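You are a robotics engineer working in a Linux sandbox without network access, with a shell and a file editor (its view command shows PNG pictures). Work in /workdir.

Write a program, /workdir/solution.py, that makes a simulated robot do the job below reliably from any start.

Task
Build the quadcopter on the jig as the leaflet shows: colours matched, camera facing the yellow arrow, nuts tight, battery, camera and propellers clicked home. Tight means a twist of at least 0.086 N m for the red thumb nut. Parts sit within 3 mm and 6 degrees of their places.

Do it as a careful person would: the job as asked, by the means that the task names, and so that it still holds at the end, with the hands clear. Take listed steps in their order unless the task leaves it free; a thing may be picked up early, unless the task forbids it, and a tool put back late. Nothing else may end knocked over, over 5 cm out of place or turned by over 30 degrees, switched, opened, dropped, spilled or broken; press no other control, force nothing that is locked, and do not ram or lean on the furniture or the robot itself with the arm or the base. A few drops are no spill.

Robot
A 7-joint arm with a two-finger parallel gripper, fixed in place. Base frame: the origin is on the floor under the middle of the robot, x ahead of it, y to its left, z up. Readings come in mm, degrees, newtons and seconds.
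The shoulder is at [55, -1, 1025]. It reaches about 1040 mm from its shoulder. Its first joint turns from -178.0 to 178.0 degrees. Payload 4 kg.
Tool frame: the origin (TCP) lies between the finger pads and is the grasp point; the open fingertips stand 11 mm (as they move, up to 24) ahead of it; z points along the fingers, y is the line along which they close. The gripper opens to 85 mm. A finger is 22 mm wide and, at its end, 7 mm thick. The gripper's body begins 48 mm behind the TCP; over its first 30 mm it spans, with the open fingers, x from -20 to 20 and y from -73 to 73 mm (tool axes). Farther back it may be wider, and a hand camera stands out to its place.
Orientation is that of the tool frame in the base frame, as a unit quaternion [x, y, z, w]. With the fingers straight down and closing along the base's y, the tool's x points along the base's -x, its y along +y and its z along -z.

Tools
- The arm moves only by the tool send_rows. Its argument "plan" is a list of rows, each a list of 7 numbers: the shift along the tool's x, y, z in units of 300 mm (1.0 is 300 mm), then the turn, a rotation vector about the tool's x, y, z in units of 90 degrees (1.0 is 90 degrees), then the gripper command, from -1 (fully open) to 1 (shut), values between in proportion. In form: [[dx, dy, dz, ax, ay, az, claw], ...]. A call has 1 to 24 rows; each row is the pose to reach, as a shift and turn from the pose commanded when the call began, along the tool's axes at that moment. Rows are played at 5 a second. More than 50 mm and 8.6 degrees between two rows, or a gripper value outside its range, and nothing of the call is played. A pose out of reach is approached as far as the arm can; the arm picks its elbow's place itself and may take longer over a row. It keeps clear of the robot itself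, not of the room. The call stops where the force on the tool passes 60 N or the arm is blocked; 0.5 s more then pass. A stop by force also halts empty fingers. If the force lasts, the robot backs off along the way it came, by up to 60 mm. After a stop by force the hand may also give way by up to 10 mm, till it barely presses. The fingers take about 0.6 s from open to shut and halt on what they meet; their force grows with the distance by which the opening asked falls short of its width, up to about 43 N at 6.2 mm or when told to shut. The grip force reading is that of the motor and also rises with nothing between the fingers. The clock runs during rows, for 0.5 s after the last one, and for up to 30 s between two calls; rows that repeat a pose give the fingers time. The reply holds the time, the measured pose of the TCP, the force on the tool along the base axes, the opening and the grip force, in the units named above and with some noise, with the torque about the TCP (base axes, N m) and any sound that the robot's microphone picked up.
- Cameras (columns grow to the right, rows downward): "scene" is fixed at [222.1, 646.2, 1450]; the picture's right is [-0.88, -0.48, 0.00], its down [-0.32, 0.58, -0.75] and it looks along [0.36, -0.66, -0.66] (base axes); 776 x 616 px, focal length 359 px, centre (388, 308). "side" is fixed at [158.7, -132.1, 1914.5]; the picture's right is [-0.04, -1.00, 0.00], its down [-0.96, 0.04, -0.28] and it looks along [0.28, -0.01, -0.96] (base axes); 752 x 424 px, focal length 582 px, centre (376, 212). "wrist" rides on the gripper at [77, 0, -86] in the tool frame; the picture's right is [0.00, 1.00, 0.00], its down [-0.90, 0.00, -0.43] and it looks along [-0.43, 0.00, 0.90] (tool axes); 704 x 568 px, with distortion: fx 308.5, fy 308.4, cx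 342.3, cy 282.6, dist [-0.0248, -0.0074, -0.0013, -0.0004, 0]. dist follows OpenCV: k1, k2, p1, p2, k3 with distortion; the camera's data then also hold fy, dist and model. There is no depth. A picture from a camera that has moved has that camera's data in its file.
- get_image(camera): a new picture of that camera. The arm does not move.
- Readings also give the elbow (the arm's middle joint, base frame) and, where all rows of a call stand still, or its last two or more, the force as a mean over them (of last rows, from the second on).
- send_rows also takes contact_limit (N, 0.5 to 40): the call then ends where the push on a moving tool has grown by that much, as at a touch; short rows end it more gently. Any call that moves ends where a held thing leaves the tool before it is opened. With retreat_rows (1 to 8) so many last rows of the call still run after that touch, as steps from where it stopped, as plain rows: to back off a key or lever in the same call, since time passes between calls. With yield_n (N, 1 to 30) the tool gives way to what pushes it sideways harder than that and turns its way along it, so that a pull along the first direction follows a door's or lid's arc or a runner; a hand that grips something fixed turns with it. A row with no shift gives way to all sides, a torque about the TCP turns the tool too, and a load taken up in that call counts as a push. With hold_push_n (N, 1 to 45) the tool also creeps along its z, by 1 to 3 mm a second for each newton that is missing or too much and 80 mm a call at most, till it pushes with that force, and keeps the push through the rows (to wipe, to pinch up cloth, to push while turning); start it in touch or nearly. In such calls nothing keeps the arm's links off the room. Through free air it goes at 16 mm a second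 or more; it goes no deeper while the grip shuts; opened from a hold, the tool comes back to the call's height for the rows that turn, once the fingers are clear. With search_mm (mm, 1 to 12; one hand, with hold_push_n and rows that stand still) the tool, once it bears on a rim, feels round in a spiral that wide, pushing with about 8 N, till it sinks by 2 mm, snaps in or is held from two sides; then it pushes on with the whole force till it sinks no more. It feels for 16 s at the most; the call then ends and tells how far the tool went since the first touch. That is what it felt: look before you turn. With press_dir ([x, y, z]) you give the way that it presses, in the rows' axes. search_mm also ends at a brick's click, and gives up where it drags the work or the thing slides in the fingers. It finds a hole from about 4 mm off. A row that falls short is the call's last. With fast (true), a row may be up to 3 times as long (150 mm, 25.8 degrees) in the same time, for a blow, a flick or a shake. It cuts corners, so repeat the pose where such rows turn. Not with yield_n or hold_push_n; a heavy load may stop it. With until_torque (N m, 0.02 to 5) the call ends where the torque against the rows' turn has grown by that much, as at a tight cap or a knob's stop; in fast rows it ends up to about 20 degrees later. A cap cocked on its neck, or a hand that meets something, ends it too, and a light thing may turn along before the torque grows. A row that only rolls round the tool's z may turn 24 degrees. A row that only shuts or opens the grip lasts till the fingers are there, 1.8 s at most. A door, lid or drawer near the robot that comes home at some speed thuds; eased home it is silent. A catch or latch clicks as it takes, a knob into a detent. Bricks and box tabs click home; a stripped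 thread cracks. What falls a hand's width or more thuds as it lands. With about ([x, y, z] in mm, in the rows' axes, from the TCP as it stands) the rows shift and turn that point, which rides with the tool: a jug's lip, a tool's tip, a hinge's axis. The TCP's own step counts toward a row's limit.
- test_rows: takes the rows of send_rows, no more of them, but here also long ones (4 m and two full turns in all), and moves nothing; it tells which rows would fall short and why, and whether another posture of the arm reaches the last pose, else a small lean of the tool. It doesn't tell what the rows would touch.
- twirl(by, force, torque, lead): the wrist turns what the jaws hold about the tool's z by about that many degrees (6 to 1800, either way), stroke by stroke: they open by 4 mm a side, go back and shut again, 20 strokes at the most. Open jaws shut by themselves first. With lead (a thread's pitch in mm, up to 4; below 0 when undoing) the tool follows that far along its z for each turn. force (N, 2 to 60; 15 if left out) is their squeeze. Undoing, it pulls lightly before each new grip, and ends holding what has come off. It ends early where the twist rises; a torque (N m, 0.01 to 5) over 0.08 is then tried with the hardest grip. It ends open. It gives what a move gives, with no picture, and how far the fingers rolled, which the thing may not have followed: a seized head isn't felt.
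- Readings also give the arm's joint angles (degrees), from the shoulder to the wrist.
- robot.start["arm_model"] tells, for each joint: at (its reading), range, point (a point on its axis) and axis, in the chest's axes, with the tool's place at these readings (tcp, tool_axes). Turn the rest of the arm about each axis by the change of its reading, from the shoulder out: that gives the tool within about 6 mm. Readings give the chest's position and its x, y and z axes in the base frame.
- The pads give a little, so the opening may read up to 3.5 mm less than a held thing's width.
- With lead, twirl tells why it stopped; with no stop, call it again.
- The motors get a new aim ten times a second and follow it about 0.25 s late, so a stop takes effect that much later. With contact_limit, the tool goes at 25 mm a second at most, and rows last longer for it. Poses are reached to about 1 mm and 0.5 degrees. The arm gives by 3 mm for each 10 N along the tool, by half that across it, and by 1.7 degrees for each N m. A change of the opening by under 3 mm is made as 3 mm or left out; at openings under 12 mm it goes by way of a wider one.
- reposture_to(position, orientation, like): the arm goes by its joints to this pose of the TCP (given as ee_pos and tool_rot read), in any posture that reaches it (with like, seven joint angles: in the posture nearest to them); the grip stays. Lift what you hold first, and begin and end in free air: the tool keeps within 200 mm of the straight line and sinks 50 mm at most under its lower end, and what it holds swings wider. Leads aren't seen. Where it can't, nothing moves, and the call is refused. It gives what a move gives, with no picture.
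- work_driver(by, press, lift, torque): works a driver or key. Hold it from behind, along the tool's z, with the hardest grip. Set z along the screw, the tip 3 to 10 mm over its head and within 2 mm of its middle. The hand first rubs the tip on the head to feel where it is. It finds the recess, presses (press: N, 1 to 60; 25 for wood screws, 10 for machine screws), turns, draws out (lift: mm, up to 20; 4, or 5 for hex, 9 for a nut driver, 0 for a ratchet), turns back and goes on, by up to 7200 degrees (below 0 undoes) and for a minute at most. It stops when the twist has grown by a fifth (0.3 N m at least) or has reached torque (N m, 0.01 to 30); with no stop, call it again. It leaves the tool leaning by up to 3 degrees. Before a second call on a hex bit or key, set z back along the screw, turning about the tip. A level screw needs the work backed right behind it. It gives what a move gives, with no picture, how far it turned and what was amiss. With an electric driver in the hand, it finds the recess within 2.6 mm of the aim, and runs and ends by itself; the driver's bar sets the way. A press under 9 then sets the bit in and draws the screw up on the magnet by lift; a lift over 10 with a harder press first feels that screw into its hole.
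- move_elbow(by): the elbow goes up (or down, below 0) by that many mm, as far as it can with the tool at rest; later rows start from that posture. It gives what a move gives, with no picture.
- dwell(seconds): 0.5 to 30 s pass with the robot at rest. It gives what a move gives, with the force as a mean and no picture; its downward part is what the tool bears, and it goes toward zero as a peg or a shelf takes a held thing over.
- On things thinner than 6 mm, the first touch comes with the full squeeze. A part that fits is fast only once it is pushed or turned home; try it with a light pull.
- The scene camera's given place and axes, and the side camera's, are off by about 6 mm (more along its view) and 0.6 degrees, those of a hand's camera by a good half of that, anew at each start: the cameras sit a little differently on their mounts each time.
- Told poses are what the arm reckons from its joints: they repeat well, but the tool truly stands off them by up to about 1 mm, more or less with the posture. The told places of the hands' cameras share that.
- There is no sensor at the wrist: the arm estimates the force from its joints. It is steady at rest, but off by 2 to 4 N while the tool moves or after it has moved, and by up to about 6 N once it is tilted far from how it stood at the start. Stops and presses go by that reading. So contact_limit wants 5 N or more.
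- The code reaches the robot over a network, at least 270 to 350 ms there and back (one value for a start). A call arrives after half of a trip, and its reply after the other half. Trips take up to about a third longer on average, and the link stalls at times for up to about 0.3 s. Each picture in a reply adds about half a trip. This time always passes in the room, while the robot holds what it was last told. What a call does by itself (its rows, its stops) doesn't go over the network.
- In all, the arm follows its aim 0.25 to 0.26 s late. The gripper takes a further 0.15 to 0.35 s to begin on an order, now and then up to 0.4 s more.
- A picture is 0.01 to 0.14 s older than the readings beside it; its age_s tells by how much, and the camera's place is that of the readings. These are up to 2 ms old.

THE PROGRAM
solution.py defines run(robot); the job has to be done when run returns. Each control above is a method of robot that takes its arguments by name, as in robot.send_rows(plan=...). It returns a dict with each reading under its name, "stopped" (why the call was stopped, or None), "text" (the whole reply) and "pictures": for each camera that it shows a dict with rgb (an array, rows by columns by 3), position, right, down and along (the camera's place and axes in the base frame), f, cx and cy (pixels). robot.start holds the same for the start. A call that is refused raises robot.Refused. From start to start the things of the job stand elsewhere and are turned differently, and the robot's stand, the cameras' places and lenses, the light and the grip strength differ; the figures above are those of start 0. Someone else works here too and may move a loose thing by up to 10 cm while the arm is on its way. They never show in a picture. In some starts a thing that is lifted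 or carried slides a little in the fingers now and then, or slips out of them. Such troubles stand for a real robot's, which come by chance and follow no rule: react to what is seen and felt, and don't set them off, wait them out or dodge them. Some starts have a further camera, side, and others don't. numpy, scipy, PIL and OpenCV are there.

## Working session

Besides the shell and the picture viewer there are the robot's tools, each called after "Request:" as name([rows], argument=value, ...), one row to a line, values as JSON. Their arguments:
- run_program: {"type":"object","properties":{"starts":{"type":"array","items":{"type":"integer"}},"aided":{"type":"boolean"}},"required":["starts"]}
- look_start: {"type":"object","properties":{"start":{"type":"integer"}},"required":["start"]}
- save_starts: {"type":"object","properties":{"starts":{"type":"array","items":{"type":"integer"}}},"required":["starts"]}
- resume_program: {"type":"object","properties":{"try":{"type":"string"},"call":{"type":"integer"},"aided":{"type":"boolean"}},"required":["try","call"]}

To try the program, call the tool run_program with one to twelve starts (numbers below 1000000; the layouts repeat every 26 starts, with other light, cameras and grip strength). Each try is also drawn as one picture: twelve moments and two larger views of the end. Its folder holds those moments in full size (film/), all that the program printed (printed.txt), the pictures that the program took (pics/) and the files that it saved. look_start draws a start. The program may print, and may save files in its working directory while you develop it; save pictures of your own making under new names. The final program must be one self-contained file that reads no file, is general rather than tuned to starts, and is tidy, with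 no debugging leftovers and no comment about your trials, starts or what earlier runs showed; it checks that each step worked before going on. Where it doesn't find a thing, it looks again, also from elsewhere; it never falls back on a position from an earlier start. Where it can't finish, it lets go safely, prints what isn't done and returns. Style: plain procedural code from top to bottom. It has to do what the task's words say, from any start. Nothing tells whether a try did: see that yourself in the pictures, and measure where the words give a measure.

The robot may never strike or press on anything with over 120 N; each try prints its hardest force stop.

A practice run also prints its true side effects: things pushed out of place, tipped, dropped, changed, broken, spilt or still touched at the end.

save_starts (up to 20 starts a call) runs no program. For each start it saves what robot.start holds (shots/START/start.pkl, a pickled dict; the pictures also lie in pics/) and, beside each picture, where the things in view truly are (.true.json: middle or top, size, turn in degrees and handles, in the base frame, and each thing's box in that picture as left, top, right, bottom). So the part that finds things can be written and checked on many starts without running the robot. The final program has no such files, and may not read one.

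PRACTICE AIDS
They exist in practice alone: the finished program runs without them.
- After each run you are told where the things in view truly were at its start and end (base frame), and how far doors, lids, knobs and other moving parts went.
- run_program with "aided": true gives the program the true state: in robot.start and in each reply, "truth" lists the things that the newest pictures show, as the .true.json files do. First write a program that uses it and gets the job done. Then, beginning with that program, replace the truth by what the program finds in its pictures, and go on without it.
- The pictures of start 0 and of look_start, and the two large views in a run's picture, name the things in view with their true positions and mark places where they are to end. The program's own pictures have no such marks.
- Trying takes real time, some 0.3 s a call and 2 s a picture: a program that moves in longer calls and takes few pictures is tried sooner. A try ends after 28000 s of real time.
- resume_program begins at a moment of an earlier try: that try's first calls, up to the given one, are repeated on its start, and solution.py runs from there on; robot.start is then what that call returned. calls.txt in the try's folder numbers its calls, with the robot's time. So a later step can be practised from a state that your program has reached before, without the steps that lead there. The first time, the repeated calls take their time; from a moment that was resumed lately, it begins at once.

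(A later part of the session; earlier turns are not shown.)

```bash
cd /workdir && ls && wc -l src/*.py dev/*.py && cat build.py sub.py dev/hooks.py dev/r_first.py
```

```text
build.py
dev
log.txt
mont.py
pics
runs
shots
solution.py
src
start0
sub.py
truths.py
view
  154 src/a_geometry.py
  118 src/b_shapes.py
  177 src/c_fitting.py
   82 src/d_kit.py
  148 src/e_finding.py
  174 src/f_motion.py
  113 src/g_looking.py
  105 src/h_planning.py
  175 src/i_handling.py
   61 src/j_job.py
   59 dev/devfit.py
   67 dev/explore.py
   33 dev/hooks.py
    6 dev/io_.py
   20 dev/m_common.py
   21 dev/m_hand.py
   26 dev/m_jig.py
   25 dev/m_leaf.py
   44 dev/m_parts.py
   16 dev/m_plate.py
   16 dev/offline.py
   23 dev/ortho.py
   15 dev/r_first.py
    5 dev/r_survey.py
   15 dev/t_bias.py
   37 dev/t_env.py
   32 dev/t_find.py
   18 dev/t_loc.py
   12 dev/t_maps.py
   15 dev/t_plan.py
 1812 total
import glob,sys,re
final='final' in sys.argv[1:]
text='\n\n'.join(open(f).read() for f in sorted(glob.glob('/workdir/src/*.py')))
if final:
    text=''.join(l for l in text.splitlines(True) if not l.rstrip().endswith('#D'))
else:
    text+='\n\n'+open('/workdir/dev/hooks.py').read()
    for f in sys.argv[1:]: text+='\n\n'+open(f).read()
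open('/workdir/solution.py','w').write(text)
compile(text,'solution.py','exec'); print(text.count('\n'),'lines')
def sub(f,a,b,n=1):
    f=__import__('glob').glob('/workdir/src/'+f+'_*.py')[0] if len(f)==1 else f
    s=open(f).read(); assert s.count(a)>=1,('missing',f,a); assert n==0 or s.count(a)==n,('count',s.count(a),f,a); open(f,'w').write(s.replace(a,b))
# dev-only helpers, appended to solution.py by build.py
import pickle, time, traceback, os
np.set_printoptions(precision=2, suppress=True, linewidth=220)
_LOG = {}
def log(*a):
    if 'f' not in _LOG: _LOG['f'] = open('log.txt', 'w')
    print(*[round(float(x), 2) if isinstance(x, (float, np.floating)) else x for x in a], file=_LOG['f'], flush=True)
_STD = ('stopped','text','clock','ee_pos','tool_rot','contact_force','moment','finger_gap','gripper_force','joint angles','elbow',"joints allow a turn about the tool's z of",'chest position','chest axes','pictures','arm_model','truth')
def log_reply(job, r):
    import sys
    f = sys._getframe(2); names = []
    while f and len(names) < 3: names.append(f.f_code.co_name); f = f.f_back
    _LOG['n'] = _LOG.get('n', -1) + 1
    log('   .', _LOG['n'], '<'.join(n for n in names if n != 'play'), r['clock'], r['ee_pos'], 'F', r['contact_force'], 'gap', r['finger_gap'], r['gripper_force'], 'q', [round(q) for q in r['joint angles']], r.get('stopped') or '', {k: v for k, v in r.items() if k not in _STD} or '')
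def log_view(job, view):
    _LOG['n'] += 1; view['n'] = _LOG['n']
    _LOG.setdefault('views', {})[view['n']] = dict(gap=view['gap'], tool=view['tool'], things=[(t['name'], t['pose'], t.get('placed')) for t in job.things], held=job.held and job.held['name'], in_hand=job.in_hand)
    log('   pic', view['n']); dump(job)
def dump(job):
    pickle.dump(dict(camera=job.camera, told_camera=job.told_camera, shoulder=job.shoulder, views=_LOG.get('views'), things=[(t['name'], t['pose'], t.get('placed')) for t in job.things]), open('state.pkl', 'wb'))
DEBUG = []
def save_job(job, name):
    d = dict(vars(job)); d.pop('robot'); d.pop('kit'); d['n'] = _LOG['n']
    d['survey'] = [dict(v, rgb=np.float16(v['rgb']), paints={}) for v in job.survey]
    for t in job.things: t['views'] = []
    pickle.dump(d, open(name + '.job', 'wb')); log('SAVED', name, _LOG['n'])
def load_job(robot, path):
    import glob
    d = pickle.load(open(glob.glob('/workdir/runs/' + path + '.job')[0], 'rb')); job = SimpleNamespace(robot=robot, kit=make_kit(), **d)
    for v in job.survey: v['rgb'] = np.float32(v['rgb'])
    for t in job.things: t['kind'] = job.kit[t['name']]
    _LOG['n'] = 0
    return job
def simple(job,name,base,seat):
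    thing,seat=fetch(job,name,base,seat)
    at,short=lower_onto(job,base,seat)
    let_go(job,job.grip['open']); thing['placed']=True
    check_seat(job,thing,base['pose']@seat)
    return thing,seat
def run(robot):
    job = new_job(robot)
    plate,seat=simple(job,'plate',job.jig,shift(z=10))
    if seat[0,0]<0: plate['pose']=plate['pose']@turn(z=180)
    for a,c in zip(CORNERS,('green','orange')*2):
        simple(job,c+' arm',plate,turn(z=a)@shift(76,0,3))
    simple(job,'deck',plate,shift(z=8))
    robot.dwell(seconds=0.5); _LOG['n']+=1
    save_job(job,'deck')
```

```bash
cd /workdir && cat src/a_geometry.py src/b_shapes.py
```

```text
import functools
import itertools
from types import SimpleNamespace

import cv2
import numpy as np
from scipy.ndimage import distance_transform_edt
from scipy.spatial import ConvexHull, cKDTree
from scipy.spatial.transform import Rotation

UP = np.array([0.0, 0.0, 1.0])


# ---------------------------------------------------------------- poses (4 x 4, mm, degrees)

def pose(at=(0, 0, 0), rot=None):
    T = np.eye(4)
    T[:3, 3] = at
    if rot is not None:
        T[:3, :3] = rot
    return T


def shift(x=0.0, y=0.0, z=0.0):
    return pose((x, y, z))


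def turn(x=0.0, y=0.0, z=0.0):
    """The pose that turns by this rotation vector."""
    return pose(rot=cv2.Rodrigues(np.radians([float(x), float(y), float(z)]))[0])


def inverse(T):
    return pose(-T[:3, :3].T @ T[:3, 3], T[:3, :3].T)


def apply(T, points):
    return np.asarray(points, float) @ T[:3, :3].T + T[:3, 3]


def unit(v):
    return v / np.maximum(np.linalg.norm(v, axis=-1, keepdims=True), 1e-12)


def rotvec(T):
    return Rotation.from_matrix(T[:3, :3]).as_rotvec(degrees=True)


def angle_between(a, b):
    return float(np.degrees(np.arccos(np.clip(unit(a) @ unit(b), -1, 1))))


def heading(v):
    return float(np.degrees(np.arctan2(v[1], v[0])))


def apart(A, B):
    """Distance and angle between two poses."""
    return float(np.linalg.norm(A[:3, 3] - B[:3, 3])), float(np.linalg.norm(rotvec(inverse(A) @ B)))


def nudged(T, step):
    """T shifted by step[:3] and turned about its own origin by step[3:], both in the outer axes."""
    return pose(T[:3, 3] + step[:3], turn(*step[3:])[:3, :3] @ T[:3, :3])


def offset(T, origin):
    """The step that nudges origin into T."""
    return np.r_[T[:3, 3] - origin[:3, 3], rotvec(T @ inverse(origin))]


def between(A, B, share):
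    return nudged(A, offset(B, A) * share)


# ---------------------------------------------------------------- shapes: unions of convex solids

def solid(corners, paint):
    return np.asarray(corners, float), paint


def prism(outline, z0, z1, paint):
    return solid([(x, y, z) for x, y in outline for z in (z0, z1)], paint)


def block(x0, x1, y0, y1, z0, z1, paint):
    return prism([(x0, y0), (x1, y0), (x1, y1), (x0, y1)], z0, z1, paint)


def lathe(profile, paint, x=0.0, y=0.0, sides=16):
    """A round solid from (radius, height) pairs."""
    a = np.arange(sides) * 2 * np.pi / sides
    return solid([(x + r * np.cos(t), y + r * np.sin(t), z) for r, z in profile for t in a], paint)


def rod(radius, z0, z1, paint, x=0.0, y=0.0, sides=16):
    return lathe([(radius, z0), (radius, z1)], paint, x, y, sides)


def rounded(half_x, half_y, radius):
    a = np.radians([0, 30, 60, 90])
    return [(sx * (half_x - radius + radius * np.cos(t)), sy * (half_y - radius + radius * np.sin(t)))
            for sx in (-1, 1) for sy in (-1, 1) for t in a]


def moved(T, solids):
    return [(apply(T, corners), paint) for corners, paint in solids]


def make_shape(solids, spacing=2.0):
    """Face planes of every solid, and points along every edge with the two faces that meet there."""
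    all_planes, edges = [], []
    for index, (corners, _) in enumerate(solids):
        hull = ConvexHull(corners)
        planes = hull.equations[np.unique(hull.equations.round(5) + 0.0, axis=0, return_index=True)[1]]
        all_planes.append(planes)
        for i, triangle in enumerate(hull.simplices):
            for k, j in enumerate(hull.neighbors[i]):
                n1, n2 = hull.equations[i, :3], hull.equations[j, :3]
                if j > i and n1 @ n2 < 0.9999:
                    a, b = corners[np.delete(triangle, k)]
                    length = np.linalg.norm(b - a)
                    count = max(1, round(length / spacing))
                    for share in (np.arange(count) + 0.5) / count:
                        edges.append(np.r_[a + (b - a) * share, (b - a) / length, n1, n2, index])
    edges = np.array(edges)
    corners = np.vstack([c for c, _ in solids])
    return {"solids": solids, "paint": np.array([p for _, p in solids]), "corners": corners,
            "planes": np.vstack(all_planes), "first": np.cumsum([0] + [len(p) for p in all_planes[:-1]]),
            "point": edges[:, 0:3], "tangent": edges[:, 3:6], "n1": edges[:, 6:9], "n2": edges[:, 9:12],
            "rim": np.vstack([edges[:, 0:3], corners]), "box": np.array([corners.min(axis=0), corners.max(axis=0)]),
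            "radius": float(np.linalg.norm(corners, axis=1).max())}


def cast(shape, origin, rays):
    """First hit of each ray: distance in ray lengths (inf for none), solid and face normal."""
    planes, first = shape["planes"], shape["first"]
    height = planes[:, :3] @ origin + planes[:, 3]
    slope = rays @ planes[:, :3].T
    slope[np.abs(slope) < 1e-12] = 1e-12
    t = -height / slope
    entering = np.where(slope < 0, t, -np.inf)
    enter = np.maximum.reduceat(entering, first, axis=1)
    leave = np.minimum.reduceat(np.where(slope > 0, t, np.inf), first, axis=1)
    enter = np.where((enter < leave) & (enter > 0), enter, np.inf)
    which = enter.argmin(axis=1)
    reach = enter[np.arange(len(rays)), which]
    return reach, which, planes[(entering == reach[:, None]).argmax(axis=1), :3]


def clearance(shape, points):
    """How far each point lies outside the shape, at least (below zero: inside)."""
    height = points @ shape["planes"][:, :3].T + shape["planes"][:, 3]
    return np.maximum.reduceat(height, shape["first"], axis=1).min(axis=1)
# ---------------------------------------------------------------- the kit's shapes (nose along +y)

CORNERS = (45, 135, 225, 315)
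STUD_RADIUS = 42.43
MOTOR_X = 44.0
TABLE = 740.0


def mirrored(points):
    return [(x, side * y) for x, y in points for side in (1, -1)]


def pillow(half_x, y0, y1, z0, z1, bevel, paint):
    return solid([(x + sx * bevel * (i != 0), y + sy * bevel * (i != 1), z + sz * bevel * (i != 2))
                  for x, sx in ((-half_x, 1), (half_x, -1)) for y, sy in ((y0, 1), (y1, -1))
                  for z, sz in ((z0, 1), (z1, -1)) for i in range(3)], paint)


def guide(half_length, inner, z0, bend, top, paint):
    """A wall at y = inner with a lead-in at its top."""
    section = ((0, z0), (2.9, z0), (2.9, top), (1.6, top), (0, bend))
    return solid([(x, inner + y, z) for x in (-half_length, half_length) for y, z in section], paint)


def star_solids():
    lobes = [moved(turn(z=a), [prism(rounded(53, 10, 4), 0, 3, "black")])[0] for a in (45, 135)]
    return [prism(rounded(18, 70, 4), 0, 3, "black")] + lobes


def plate_solids():
    solids = star_solids()
    for a in CORNERS:
        solids += moved(turn(z=a), [lathe([(2.5, 3), (2.5, 16.7), (1.2, 20)], "steel", STUD_RADIUS, sides=8),
                                    lathe([(2, 3), (2, 5), (1, 7.6)], "steel", 22, sides=8)])
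    return solids


def deck_solids():
    solids = star_solids()
    for a in (0, 180):
        solids += moved(shift(y=-12) @ turn(z=a), [guide(11, 34.5, 3, 9.5, 12, "yellow")])
        solids += moved(turn(z=a + 90), [guide(11, 15.5, 3, 9.5, 12, "yellow")])
    for a in (0, 90, 180, 270):
        solids += moved(shift(y=55) @ turn(z=a), [guide(13.5, 10.6, 3, 8.4, 10.8, "yellow")])
    return solids


def arm_solids(colour):
    return [prism(mirrored([(-62.5, 5), (-59.5, 8), (-21, 8), (4, 6)]), 0, 5, "black"),
            prism(mirrored([(4, 6), (24, 7.3)]), 0, 5, "black"),
            prism(mirrored([(24, 7.3), (35, 14), (53, 14), (61, 6)]), 0, 5, "black"),
            block(-2, 6.7, -6.5, 6.5, 0.01, 6.8, "black"), rod(10, 5, 12.3, "black", MOTOR_X),
            rod(14, 12.3, 23.4, colour, MOTOR_X, sides=24),
            lathe([(2.5, 23.4), (2.5, 35), (1.8, 36)], "steel", MOTOR_X, sides=8)]


def nut_solids():
    return [rod(5.5, -7, -3.5, "red"), rod(8.75, -3.5, 7, "red", sides=20)]


def battery_solids():
    body = solid([(x, y, z) for x, z in rounded(14.7, 13, 2) for y in (-30.4, 30.4)], "blue")
    cap = [pillow(14.7, 30.4, 34, -13.1, 13.1, 1.2, "dark")]
    return [body] + cap + moved(turn(z=180), cap)


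def camera_solids():
    return [pillow(10, -10, 10, -14.4, 14.4, 1.2, "white")] + moved(shift(z=5.1) @ turn(x=-90), [rod(6.6, 10, 18.3, "black")])


def propeller_solids(colour):
    blade = prism(mirrored([(5, 5.3), (18, 8.1), (33, 9.2), (48, 7.4), (63.5, 3.9)]), -0.5, 0.5, colour)
    pitch = 13 if colour == "green" else -13
    return [rod(7.05, -4, 4, colour)] + [moved(turn(z=a) @ turn(x=pitch), [blade])[0] for a in (0, 180)]


def jig_solids(colours):
    solids = [block(-119, 119, -119, 119, -9, 0, "wood"), block(-12.5, 12.5, -66, 66, 0, 10, "grey"),
              prism([(-19.2, 81.2), (19.2, 81.2), (0, 110)], 0, 0.1, "yellow")]
    solids += [rod(2, 10, 17, "steel", 0, y, 8) for y in (-57, 57)]
    for a, colour in zip(CORNERS, colours):
        solids += moved(turn(z=a), [rod(7, 0, 10, "grey", STUD_RADIUS), block(110.5, 129.5, -18.8, 18.8, 0, 13.3, colour)])
        for side in (0, 180):
            solids += moved(turn(z=a) @ shift(120) @ turn(z=side), [guide(9.5, 15.7, 13.3, 16.5, 20.1, colour)])
    return solids


def leaflet_solids():
    """The leaning sheet with its tan pictures; the origin is the middle of its lower edge."""
    pictures = [[(68, 15), (129, 15), (129, 76), (68, 76)], [(-145, 27), (-84, 9), (-58, 57), (-118, 76)],
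                [(-203, 93), (98, 93), (98, 160), (-203, 160)]]
    sheet = solid([(x, y, z) for x in (-211, 211) for y, z in ((0, 0), (150, 260), (190, 0))], "paper")
    return [sheet] + moved(turn(x=60), [prism(outline, 0, 0.5, "wood") for outline in pictures])


def tip_reach(gap):
    """How far the fingertips stand ahead of the TCP."""
    return np.sqrt(57.5 ** 2 - (gap / 2 - 5.7) ** 2) - 33.7


def finger_solids(gap, room=0.0):
    h, t = gap / 2, tip_reach(gap)
    links = [(11, [(h, t), (h + 7, t), (h + 7, t - 38), (h, t - 38)]),
             (8, [(h + 7, t - 5), (h + 11, t - 7), (h + 13, t - 24), (h + 18, t - 38), (h + 7, t - 38)]),
             (14, [(h + 2, t - 38), (h + 15, t - 38), (h + 35, t - 44), (h + 35, t - 55), (h + 1, t - 55)]),
             (19.5, [(h + 1, t - 47), (h + 15, t - 47), (20, -95), (6, -95)]),
             (14, [(h + 24, t - 47), (h + 36, t - 47), (73, -78), (70, -95), (52, -95)])]
    finger = [solid([(x, y + room * (y > h + 3), z) for y, z in section for x in (-half - room, half + room)], "hand")
              for half, section in links]
    return finger + moved(turn(z=180), finger) + [block(-20, 20, -45, 45, -80, -50, "hand")]


@functools.lru_cache(maxsize=None)
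def hand_shape(gap, room=0.0):
    """Fingers, wrist and hand camera in the tool frame, with this much room to the sides."""
    return make_shape(finger_solids(gap, room) + [rod(48, -330, -78, "hand", sides=8), block(40, 102, -24, 24, -125, -72, "hand"),
                                                  block(40, 100, -50, 50, -190, -125, "hand"),
                                                  block(-66, -40, -24, 24, -130, -80, "hand")], 4.0)
```

```bash
cd /workdir && cat src/c_fitting.py src/d_kit.py src/e_finding.py
```

```text
# ---------------------------------------------------------------- pictures

def make_view(picture):
    """A picture with its colours scaled so that the table top is (1, 1, 1)."""
    rgb = picture["rgb"].astype(np.float32)
    sample = rgb[::4, ::4].reshape(-1, 3)
    top, low = sample.max(axis=1), sample.min(axis=1)
    pale = (top - low < 0.2 * top) & (top > 0.6 * np.percentile(top, 95))
    white = np.median(sample[pale], axis=0) if pale.any() else np.full(3, 200.0)
    level = max(white.mean(), 0.9 * np.percentile(top, 90))
    u, _, v = np.linalg.svd(np.array([picture["right"], picture["down"], picture["along"]]).T)
    return {"rgb": rgb / np.float32(white * level / white.mean()), "told": pose(picture["position"], u @ v),
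            "focal": np.array([picture["f"], picture.get("fy", picture["f"])]),
            "centre": np.array([picture["cx"], picture["cy"]]), "dist": picture.get("dist", np.zeros(5)),
            "hidden": np.zeros(rgb.shape[:2], np.uint8), "paints": {}}


def project(view, points):
    """Pixels of points given in the camera's frame."""
    depth = np.maximum(points[..., 2], 1e-3)
    x, y = points[..., 0] / depth, points[..., 1] / depth
    k1, k2, p1, p2, k3 = view["dist"]
    r = np.minimum(x * x + y * y, 3.0)
    scale = 1 + r * (k1 + r * (k2 + r * k3))
    xy, xx, yy = np.clip(x * y, -3, 3), np.minimum(x * x, 3), np.minimum(y * y, 3)
    bent = np.stack([x * scale + 2 * p1 * xy + p2 * (r + 2 * xx), y * scale + p1 * (r + 2 * yy) + 2 * p2 * xy], -1)
    return np.clip(bent * view["focal"] + view["centre"], -9000, 9000)


def sample(image, pixels):
    flat = pixels.reshape(-1, 2).astype(np.float32)
    count = len(flat)
    grid = np.resize(flat, (count // 256 + 1, 256, 2))
    values = cv2.remap(image, grid, None, cv2.INTER_LINEAR, borderMode=cv2.BORDER_REPLICATE)
    return values.reshape(-1, *image.shape[2:])[:count].reshape(pixels.shape[:-1] + image.shape[2:])


def in_sight(view, pixels):
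    rows, columns = view["hidden"].shape
    inside = (pixels[..., 0] > 4) & (pixels[..., 0] < columns - 5) & (pixels[..., 1] > 4) & (pixels[..., 1] < rows - 5)
    return inside & (sample(view["hidden"], pixels) == 0)


HUES = {"red": (-20, 8, 0.35), "orange": (8, 25, 0.5), "wood": (25, 42, 0.22), "yellow": (42, 62, 0.3),
        "green": (85, 165, 0.28), "blue": (200, 245, 0.28)}


def likeness(rgb, paint):
    """From 0 to 1: how well these colours suit a paint."""
    hsv = cv2.cvtColor(np.float32(rgb).reshape(-1, 1, 3), cv2.COLOR_RGB2HSV).reshape(rgb.shape)
    hue, value = hsv[..., 0], hsv[..., 2]
    vivid = hsv[..., 1] * value / (value + 0.06)

    def above(x, limit, soft):
        return np.clip(0.5 + (x - limit) / soft, 0, 1)

    if paint in HUES:
        low, high, least = HUES[paint]
        off = np.abs((hue - (low + high) / 2 + 180) % 360 - 180)
        return above(-off, (low - high) / 2, 4) * above(vivid, 0.9 * least, 0.12)
    if paint == "black":
        return above(-vivid, -0.25, 0.15) * above(-value, -0.55, 0.25)
    if paint == "dark":
        return above(-value, -0.6, 0.25)
    if paint == "grey":
        return above(-vivid, -0.25, 0.15)
    if paint == "white":
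        return above(-vivid, -0.18, 0.1) * above(value, 0.5, 0.25)
    return np.ones_like(value)


# ---------------------------------------------------------------- fitting shapes to edges

def outline(view, shape, T, blockers=()):
    """The shape's edge points that show at pose T (camera frame), with the paint on either side."""
    eye = inverse(T)[:3, 3]
    ray = shape["point"] - eye
    front1, front2 = (shape["n1"] * ray).sum(1) < 0, (shape["n2"] * ray).sum(1) < 0
    crease = front1 & front2 & ((shape["n1"] * shape["n2"]).sum(1) < 0.5)
    index = np.flatnonzero((front1 != front2) | crease)
    index = index[in_sight(view, project(view, apply(T, shape["point"][index])))]
    if len(index):
        index = index[cast(shape, eye, ray[index])[0] > 1 - 0.15 / np.linalg.norm(ray[index], axis=1)]
    for other, U in blockers:
        if len(index):
            local = inverse(U) @ T
            index = index[cast(other, apply(local, eye), ray[index] @ local[:3, :3].T)[0] > 0.997]
    if not len(index):
        return None
    ray, tangent = ray[index], shape["tangent"][index]
    across = unit(np.cross(ray, tangent))
    across *= np.sign(((shape["n1"] + shape["n2"])[index] * across).sum(1, keepdims=True) + 1e-9)
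    step = across * np.linalg.norm(ray, axis=1, keepdims=True) * 1.2 / view["focal"][0]
    sides = []
    for rays in (ray - step, ray + step):
        reach, which, normal = cast(shape, eye, rays)
        sides.append((np.where(np.isfinite(reach), shape["paint"][which], ""), normal))
    (inner, n_in), (outer, n_out) = sides
    same = inner == outer
    keep = (inner != "") & (inner != "steel") & (outer != "steel") & (~same | ((n_in * n_out).sum(1) < 0.5))
    if not keep.any():
        return None
    return {"point": shape["point"][index[keep]], "tangent": tangent[keep], "across": across[keep],
            "inner": inner[keep], "outer": outer[keep], "border": ~same[keep]}


def find_edges(view, edges, T, span):
    """For each edge point the likeliest edge in the picture within span pixels across it."""
    pixel = project(view, apply(T, edges["point"]))
    along = unit(project(view, apply(T, edges["point"] + 0.1 * edges["tangent"])) - pixel)
    normal = along[:, ::-1] * (1, -1)
    outward = project(view, apply(T, edges["point"] + 0.1 * edges["across"])) - pixel
    normal *= np.sign((normal * outward).sum(1, keepdims=True))
    steps = np.arange(-2 * span - 5, 2 * span + 6) / 2
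    line = pixel[:, None] + steps[None, :, None] * normal[:, None]
    colours = sum(sample(view["rgb"], line + k * along[:, None]) for k in (-1, 0, 1)) / 3
    slope = np.linalg.norm(colours[:, 5:-3] - colours[:, 3:-5], axis=2)
    inside, outside = colours[:, :-8], colours[:, 8:]
    suits = np.ones_like(slope)
    for paint in set(edges["inner"]):
        rows = edges["inner"] == paint
        suits[rows] = likeness(inside[rows], paint)
        if paint in ("black", "dark"):
            rows = rows & edges["border"]
            suits[rows] *= outside[rows].max(axis=2) > 1.1 * inside[rows].max(axis=2)
        elif paint != "white":
            rows = rows & edges["border"]
            suits[rows] *= 1 - 0.7 * likeness(outside[rows], paint)
    for paint in set(edges["outer"]) - {""}:
        rows = edges["outer"] == paint
        suits[rows] *= 0.2 + 0.8 * likeness(outside[rows], paint)
    left, middle, right = slope[:, :-2], slope[:, 1:-1], slope[:, 2:]
    wide = np.linalg.norm(outside - inside, axis=2)[:, 1:-1]
    sharp = np.clip((middle / (wide + 1e-6) - 0.25) / 0.1, 0, 1)
    strength = np.where((middle >= left) & (middle > right), suits[:, 1:-1] * sharp * middle / (middle + 0.05), 0)
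    strength *= (middle > 0.02) & in_sight(view, line[:, 5:-5])
    steps = steps[5:-5]
    best = (strength * np.exp(-0.5 * (steps / span) ** 2)).argmax(axis=1)
    rows = np.arange(len(best))
    a, b, c = left[rows, best], middle[rows, best], right[rows, best]
    where = steps[best] + 0.25 * np.clip((c - a) / np.maximum(2 * b - a - c, 1e-9), -1, 1)
    weight = strength[rows, best] * np.where(edges["border"], 1.0, 0.4)
    return pixel + where[:, None] * normal, normal, np.where(strength[rows, best] > 0.15, weight, 0.0)


def fit_edges(shape, views, place, spread, spans, blockers=None):
    """Least squares over the pictures. place(x, k) is the shape's pose in camera k; x has the prior spread.

    Returns x, the share of the outline that lies on edges, and the covariance of x."""
    spread = np.asarray(spread, float)
    x, support, covariance = np.zeros(len(spread)), 0.0, np.diag(spread ** 2)
    for span in spans:
        found = []
        for k, view in enumerate(views):
            T = place(x, k)
            edges = outline(view, shape, T, blockers[k] if blockers else ())
            if edges:
                found.append((k, edges, *find_edges(view, edges, T, span)))
        if not found:
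            return x, 0.0, covariance

        def misses(y):
            return np.concatenate([((project(views[k], apply(place(y, k), edges["point"])) - target) * normal).sum(1)
                                   for k, edges, target, normal, _ in found])

        weight = np.concatenate([f[4] for f in found])
        border = np.concatenate([f[1]["border"] for f in found])
        miss = misses(x)
        jacobian = np.stack([(misses(x + 0.01 * e) - miss) / 0.01 for e in np.eye(len(x))], axis=1)
        step = np.zeros(len(x))
        for scale in np.array([0.6, 0.4, 0.25, 0.2, 0.2]) * span:
            robust = weight / (1 + ((miss + jacobian @ step) / max(scale, 0.6)) ** 2) ** 2
            covariance = np.linalg.inv(jacobian.T @ (jacobian * robust[:, None]) + np.diag(spread ** -2))
            step = -covariance @ (jacobian.T @ (robust * miss) + x / spread ** 2)
        x = x + step
        support = float(((np.abs(miss + jacobian @ step) < 1.0) & (weight > 0))[border].sum() / max(border.sum(), 20))
    return x, support, covariance
# ---------------------------------------------------------------- the kinds of things

UPRIGHT, OVER = np.eye(4), turn(x=180)
ON_SIDES, ON_ENDS = [turn(y=90), turn(y=-90)], [turn(x=90), turn(x=-90)]


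def spread_out(points, count):
    return points[np.random.default_rng(0).permutation(len(points))[:count]]


def make_lie(shape, T, key, period):
    """A way of lying on a level top, with points on each paint and beside it as seen from above."""
    T = shift(z=-apply(T, shape["corners"])[:, 2].min()) @ T
    pitch = max(1.2, shape["radius"] / 35)
    axis = np.arange(-shape["radius"] - 6 * pitch, shape["radius"] + 6 * pitch, pitch)
    grid = np.stack(np.meshgrid(axis, axis, [0.0]), -1)[:, :, 0]
    eye = 1e5 * UP
    reach, which, _ = cast(shape, apply(inverse(T), eye), (grid - eye).reshape(-1, 3) @ T[:3, :3])
    paints = np.where(np.isfinite(reach), shape["paint"][which], "").reshape(grid.shape[:2])
    heights = (eye[2] * (1 - np.minimum(reach, 1))).reshape(paints.shape)
    probes, mark = [], None
    for paint in sorted(set(paints.ravel()) & (set(HUES) | {"black", "white"})):
        outside, nearest = distance_transform_edt(paints != paint, return_indices=True)
        depth = distance_transform_edt(paints == paint)
        points = grid + heights[tuple(nearest)][..., None] * UP
        beside = spread_out(points[(outside >= 2.5) & (outside <= 5)], 40)
        if paint == "white":
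            probes.append(("rim", spread_out(points[depth == 1], 40), beside))
            beside = beside[:0]
        probes.append((paint, spread_out(points[depth > 0], 40), beside))
        if paint == key:
            middle = np.linalg.norm(points - points[depth > 0].mean(axis=0), axis=2)
            mark = points.reshape(-1, 3)[(depth - 0.01 * middle).argmax()]
    step = np.clip(400 / shape["radius"], 4, 10)
    return {"pose": T, "probes": probes, "mark": mark, "yaws": np.arange(0, period, step)}


def jaw(centre, across, width, half_length, half_height, bite, cost=0.0, skews=(0,)):
    """The grips on two faces, given their middle, the heading of the line between them, their size and the best bite.

    A grip is the tool's pose in the thing's frame. With skew, the pads meet the faces at an angle."""
    grips = []
    for flip, pitch, skew in itertools.product((0, 180), range(-180, 180, 5), skews):
        sine, cosine, askew = np.abs(np.sin(np.radians([pitch, 90 - pitch, skew])))
        gap = width + 1.6 * half_height * askew
        depth = bite - half_height * cosine - half_length * sine + width / 2 * askew
        hand = shift(*centre) @ turn(z=across - 90 + flip) @ turn(y=pitch) @ turn(x=180 + skew)
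        grips.append({"tool": hand @ shift(z=depth - tip_reach(gap)), "gap": gap, "bite": bite, "centre": centre,
                      "cost": cost + abs(skew) / 5 - 0.01 * inverse(hand)[0, 3]})
    return grips


def make_kind(solids, key, period=360, turns=(), heights=(0,), grips=(), entry=0.0):
    """key: the paint that gives it away; period: its symmetry; turns: its other ways of lying;
    heights: what it may lie on; entry: how far above its place it first meets anything."""
    shape = make_shape(solids, 2.0 if len(grips) else 4.0)
    lies = [make_lie(shape, UPRIGHT, key, period)] + [make_lie(shape, T, key, 360) for T in turns]
    return {"shape": shape, "key": key, "period": period, "lies": lies, "heights": heights, "grips": grips, "entry": entry}


def make_kit():
    ends = jaw((0, 57, 1.5), 0, 36, 11, 1.5, 6, 1.0) + jaw((0, -57, 1.5), 0, 36, 11, 1.5, 6, 1.0)
    studs = [j for a in range(0, 360, 90) for j in jaw(apply(turn(z=a), (0, 30, 10)), a, 65, 0, 6.5, 11, 3.0)]
    walls = jaw((0, 0, 7.5), 0, 36.8, 11, 4.5, 8) + [j for a in (0, 90) for j in jaw((0, 55, 7), a, 27, 11, 3.9, 7, 1.0)]
    kit = {"jig": make_kind(jig_solids(("green", "orange") * 2), "yellow"),
           "leaflet": dict(make_kind(leaflet_solids(), "wood"), berth=12),
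           "plate": make_kind(plate_solids(), "black", 180, [OVER], (0, 9, 18),
                              jaw((0, 0, 1.5), 0, 50.3, 0, 1.5, 6) + ends + studs, 7),
           "deck": make_kind(deck_solids(), "black", 360, [OVER], (0, 9, 18), walls + [dict(j, cost=j["cost"] + 2) for j in ends], 9),
           "nut": make_kind(nut_solids(), "red", 1, [OVER, ON_SIDES[0]], (0, 9),
                            [j for a in range(0, 180, 15) for j in jaw((0, 0, 1.75), a, 17.5, 0, 5.2, 8)], 9),
           "battery": make_kind(battery_solids(), "blue", 180, ON_SIDES + [OVER], (0, 9),
                                jaw((0, 0, 0), 0, 29.4, 11, 11, 14) + jaw((0, 0, 0), 90, 68, 11, 12, 14, 2.0), 9),
           "camera": make_kind(camera_solids(), "black", 360, ON_SIDES + [OVER, ON_ENDS[0]], (0, 9),
                               jaw((0, 0, 2), 0, 20, 9, 11, 15) + jaw((0, 4.15, 5.1), 90, 28.3, 4.5, 4.5, 12, 0.5), 8)}
    for colour in ("green", "orange"):
        beam = [j for x, width, cost in ((4, 13.8, 0), (-14, 16, 1.0)) for j in jaw((x, 0, 2.5), 90, width, 9, 2.5, 5, cost)]
        bell = [j for a in range(0, 180, 15) for j in jaw((MOTOR_X, 0, 17.9), a, 28, 0, 5.5, 10, 2.0)]
        kit[colour + " arm"] = make_kind(arm_solids(colour), colour, 360, ON_ENDS, (0, 9), beam + bell, 17)
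        kit[colour + " propeller"] = make_kind(propeller_solids(colour), colour, 180, (), (0, 9, 20),
                                               jaw((0, 0, 0), 90, 14.1, 0, 4, 7, skews=range(-24, 25, 4)), 13)
    return kit
# ---------------------------------------------------------------- finding things in pictures

PRINTED = {"blue": 35, "wood": 13}  # paints that bear print, and its width in pixels


def cover(view, mask, solids, T, margin):
    """Marks where these solids show at pose T (camera frame)."""
    for corners, _ in solids:
        points = apply(T, corners)
        if points[:, 2].max() > 10:
            hull = cv2.convexHull(np.int32(project(view, points).round()))
            cv2.fillConvexPoly(mask, hull, 1)
            cv2.polylines(mask, [hull], True, 1, 2 * margin + 1)


def paint_map(view, paint, others=()):
    """How well each pixel suits a paint that none of the other things accounts for; nan where hidden."""
    if paint not in view["paints"]:
        if paint == "rim":
            grey = cv2.GaussianBlur(view["rgb"].mean(axis=2), (0, 0), 0.8)
            values = np.minimum(np.hypot(*np.gradient(grey)) / 0.03, 1)
        else:
            values = likeness(view["rgb"], paint)
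        if paint in PRINTED:
            values = cv2.morphologyEx(values, cv2.MORPH_CLOSE, np.ones((PRINTED[paint],) * 2))
        view["paints"][paint] = np.uint8(255 * values)
    taken = np.zeros_like(view["hidden"])
    for other in others:
        solids = [s for s in other["kind"]["shape"]["solids"] if s[1] == paint or (paint == "black" and s[1] in ("grey", "dark"))]
        cover(view, taken, solids, inverse(view["pose"]) @ other["pose"], 2)
    values = np.float32(view["paints"][paint] * (1 - taken)) / 255
    values[view["hidden"] > 0] = np.nan
    values[[0, -1]] = values[:, [0, -1]] = np.nan
    return values


def shown(views, maps, points):
    """The mean of the maps at these places, the nearer pictures counting more; nan where none shows them."""
    total, weights = np.zeros(points.shape[:-1], np.float32), np.zeros(points.shape[:-1], np.float32)
    for view, values in zip(views, maps):
        T = np.float32(inverse(view["pose"]))
        local = np.float32(points) @ T[:3, :3].T + T[:3, 3]
        value = sample(values, project(view, local))
        weight = np.where(np.isnan(value), 0, (400 / np.linalg.norm(local, axis=-1)) ** 4)
        total += np.nan_to_num(value) * weight
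        weights += weight
    return total / np.where(weights > 0.03, weights, np.nan)


def colour_scores(views, maps, probes, poses):
    """From 0 to 1 for each pose: every paint is where it should be and not beside it."""
    scores = np.ones(len(poses))
    for paint, inside, beside in probes:
        points = np.vstack([inside, beside]) @ poses[:, :3, :3].transpose(0, 2, 1) + poses[:, None, :3, 3]
        values = shown(views, maps[paint], points)
        seen = np.isfinite(values)
        on, off = (np.nansum(values[:, part], axis=1) / np.maximum(seen[:, part].sum(axis=1), 1 + least)
                   for part, least in ((slice(len(inside)), 0.7 * len(inside)), (slice(len(inside), None), 0)))
        scores *= np.maximum(on - 0.7 * off, 0.02) ** (1 / len(probes))
    return scores


def guesses(kind, lies, views, others, area, count):
    """The likeliest poses with the key paint over the area (points on the table), best first."""
    paints = {paint for lie in lies for paint, _, _ in lie["probes"]}
    maps = {paint: [paint_map(view, paint, others) for view in views] for paint in paints}
    found = []
    for lie in lies:
        marks = np.vstack([area + (height + lie["mark"][2]) * UP for height in kind["heights"]])
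        suits = np.nan_to_num(shown(views, maps[kind["key"]], marks))
        marks = marks[suits > 0.35]
        turned = np.array([turn(z=yaw) @ pose(-lie["mark"]) for yaw in lie["yaws"]])
        poses = np.repeat(turned[None], len(marks), axis=0)
        poses[..., :3, 3] += marks[:, None]
        poses = poses.reshape(-1, 4, 4)
        for stride, keep in ((4, 3000), (1, 600)):
            probes = [(paint, inside[::stride], beside[::stride]) for paint, inside, beside in lie["probes"]]
            scores = np.concatenate([[]] + [colour_scores(views, maps, probes, poses[i:i + 8000])
                                            for i in range(0, len(poses), 8000)])
            order = np.argsort(-scores)[:keep]
            poses, scores = poses[order], scores[order]
        found += [(score, T @ lie["pose"], lie) for score, T in zip(scores, poses) if score > 0.2]
    best = []
    for score, T, lie in sorted(found, key=lambda f: -f[0]):
        if not any(lie is old and np.linalg.norm((T - U)[:3, 3]) < 4 + kind["shape"]["radius"] / 5 and T[:3, 1] @ U[:3, 1] > 0.95
                   for _, U, old in best):
            best.append((score, T, lie))
            if len(best) == count:
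                break
    return best


def fit_pose(kind, views, T, spread, spans, others=()):
    """The pose near T that fits the pictures' edges, and the share of its outline that they bear out."""
    shape = kind["shape"]
    near = [o for o in others
            if np.linalg.norm((o["pose"] - T)[:3, 3]) < o["kind"]["shape"]["radius"] + shape["radius"] + 30]
    cameras = [inverse(view["pose"]) for view in views]
    blockers = [[(o["kind"]["shape"], camera @ o["pose"]) for o in near] for camera in cameras]
    x, support, _ = fit_edges(shape, views, lambda x, k: cameras[k] @ nudged(T, x), spread, spans, blockers)
    return nudged(T, x), support


def best_views(views, point, count):
    """The nearest pictures that show a place."""
    seeing = [v for v in views if in_sight(v, project(v, apply(inverse(v["pose"]), [point])))[0]]
    return sorted(seeing, key=lambda v: np.linalg.norm(v["pose"][:3, 3] - point))[:count]


def patch(T, x0, x1, y0, y1, pitch):
    """A grid of points on the table, laid out along T's axes."""
    points = apply(T, np.stack(np.meshgrid(np.arange(x0, x1, pitch), np.arange(y0, y1, pitch), [0]), -1).reshape(-1, 3))
    points[:, 2] = TABLE
    return points


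def levelled(kind, T):
    """The nearest pose in which the thing lies level, that way of lying, and how far T is tilted from it."""
    lie = max(kind["lies"], key=lambda lie: (T @ inverse(lie["pose"]))[2, 2])
    up = (T @ inverse(lie["pose"]))[:3, 2]
    tilt = angle_between(up, UP)
    return nudged(T, np.r_[0, 0, 0, unit(np.cross(up, UP)) * tilt]), lie, tilt


def refine(kind, views, T, others, spans=(7, 4, 2, 2)):
    """Fits a pose freely, and takes the thing to lie level where that suits the pictures as well."""
    T, support = fit_pose(kind, views, T, (3, 3, 3, 4, 4, 4), spans, others)
    level, _, tilt = levelled(kind, T)
    if tilt < 15:
        level, level_support = fit_pose(kind, views, level, (2, 2, 2, 0.01, 0.01, 3), (3, 2, 2), others)
        if level_support > support - 0.04:
            return level, level_support
    return T, support


def locate(kind, views, others, area, lies, expected=()):
    """The best pose of such a thing over the area and how well the edges bear it out; None if there is none."""
    best = (0.0, None, 0.0)
    for T in list(expected) + [guess[1] for guess in guesses(kind, lies, views, others, area, 4 + 2 * len(lies))]:
        near = best_views(views, T[:3, 3], 3)
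        T, support = refine(kind, near, T, others)
        _, lie, _ = levelled(kind, T)
        maps = {paint: [paint_map(view, paint, others) for view in near] for paint, _, _ in lie["probes"]}
        score = colour_scores(near, maps, lie["probes"], (T @ inverse(lie["pose"]))[None])[0]
        DEBUG.append((round(score, 2), round(support, 2), T))  #D
        if support * (score + 0.3) > best[0]:
            best = (support * (score + 0.3), T, support)
    return best[1:]
```

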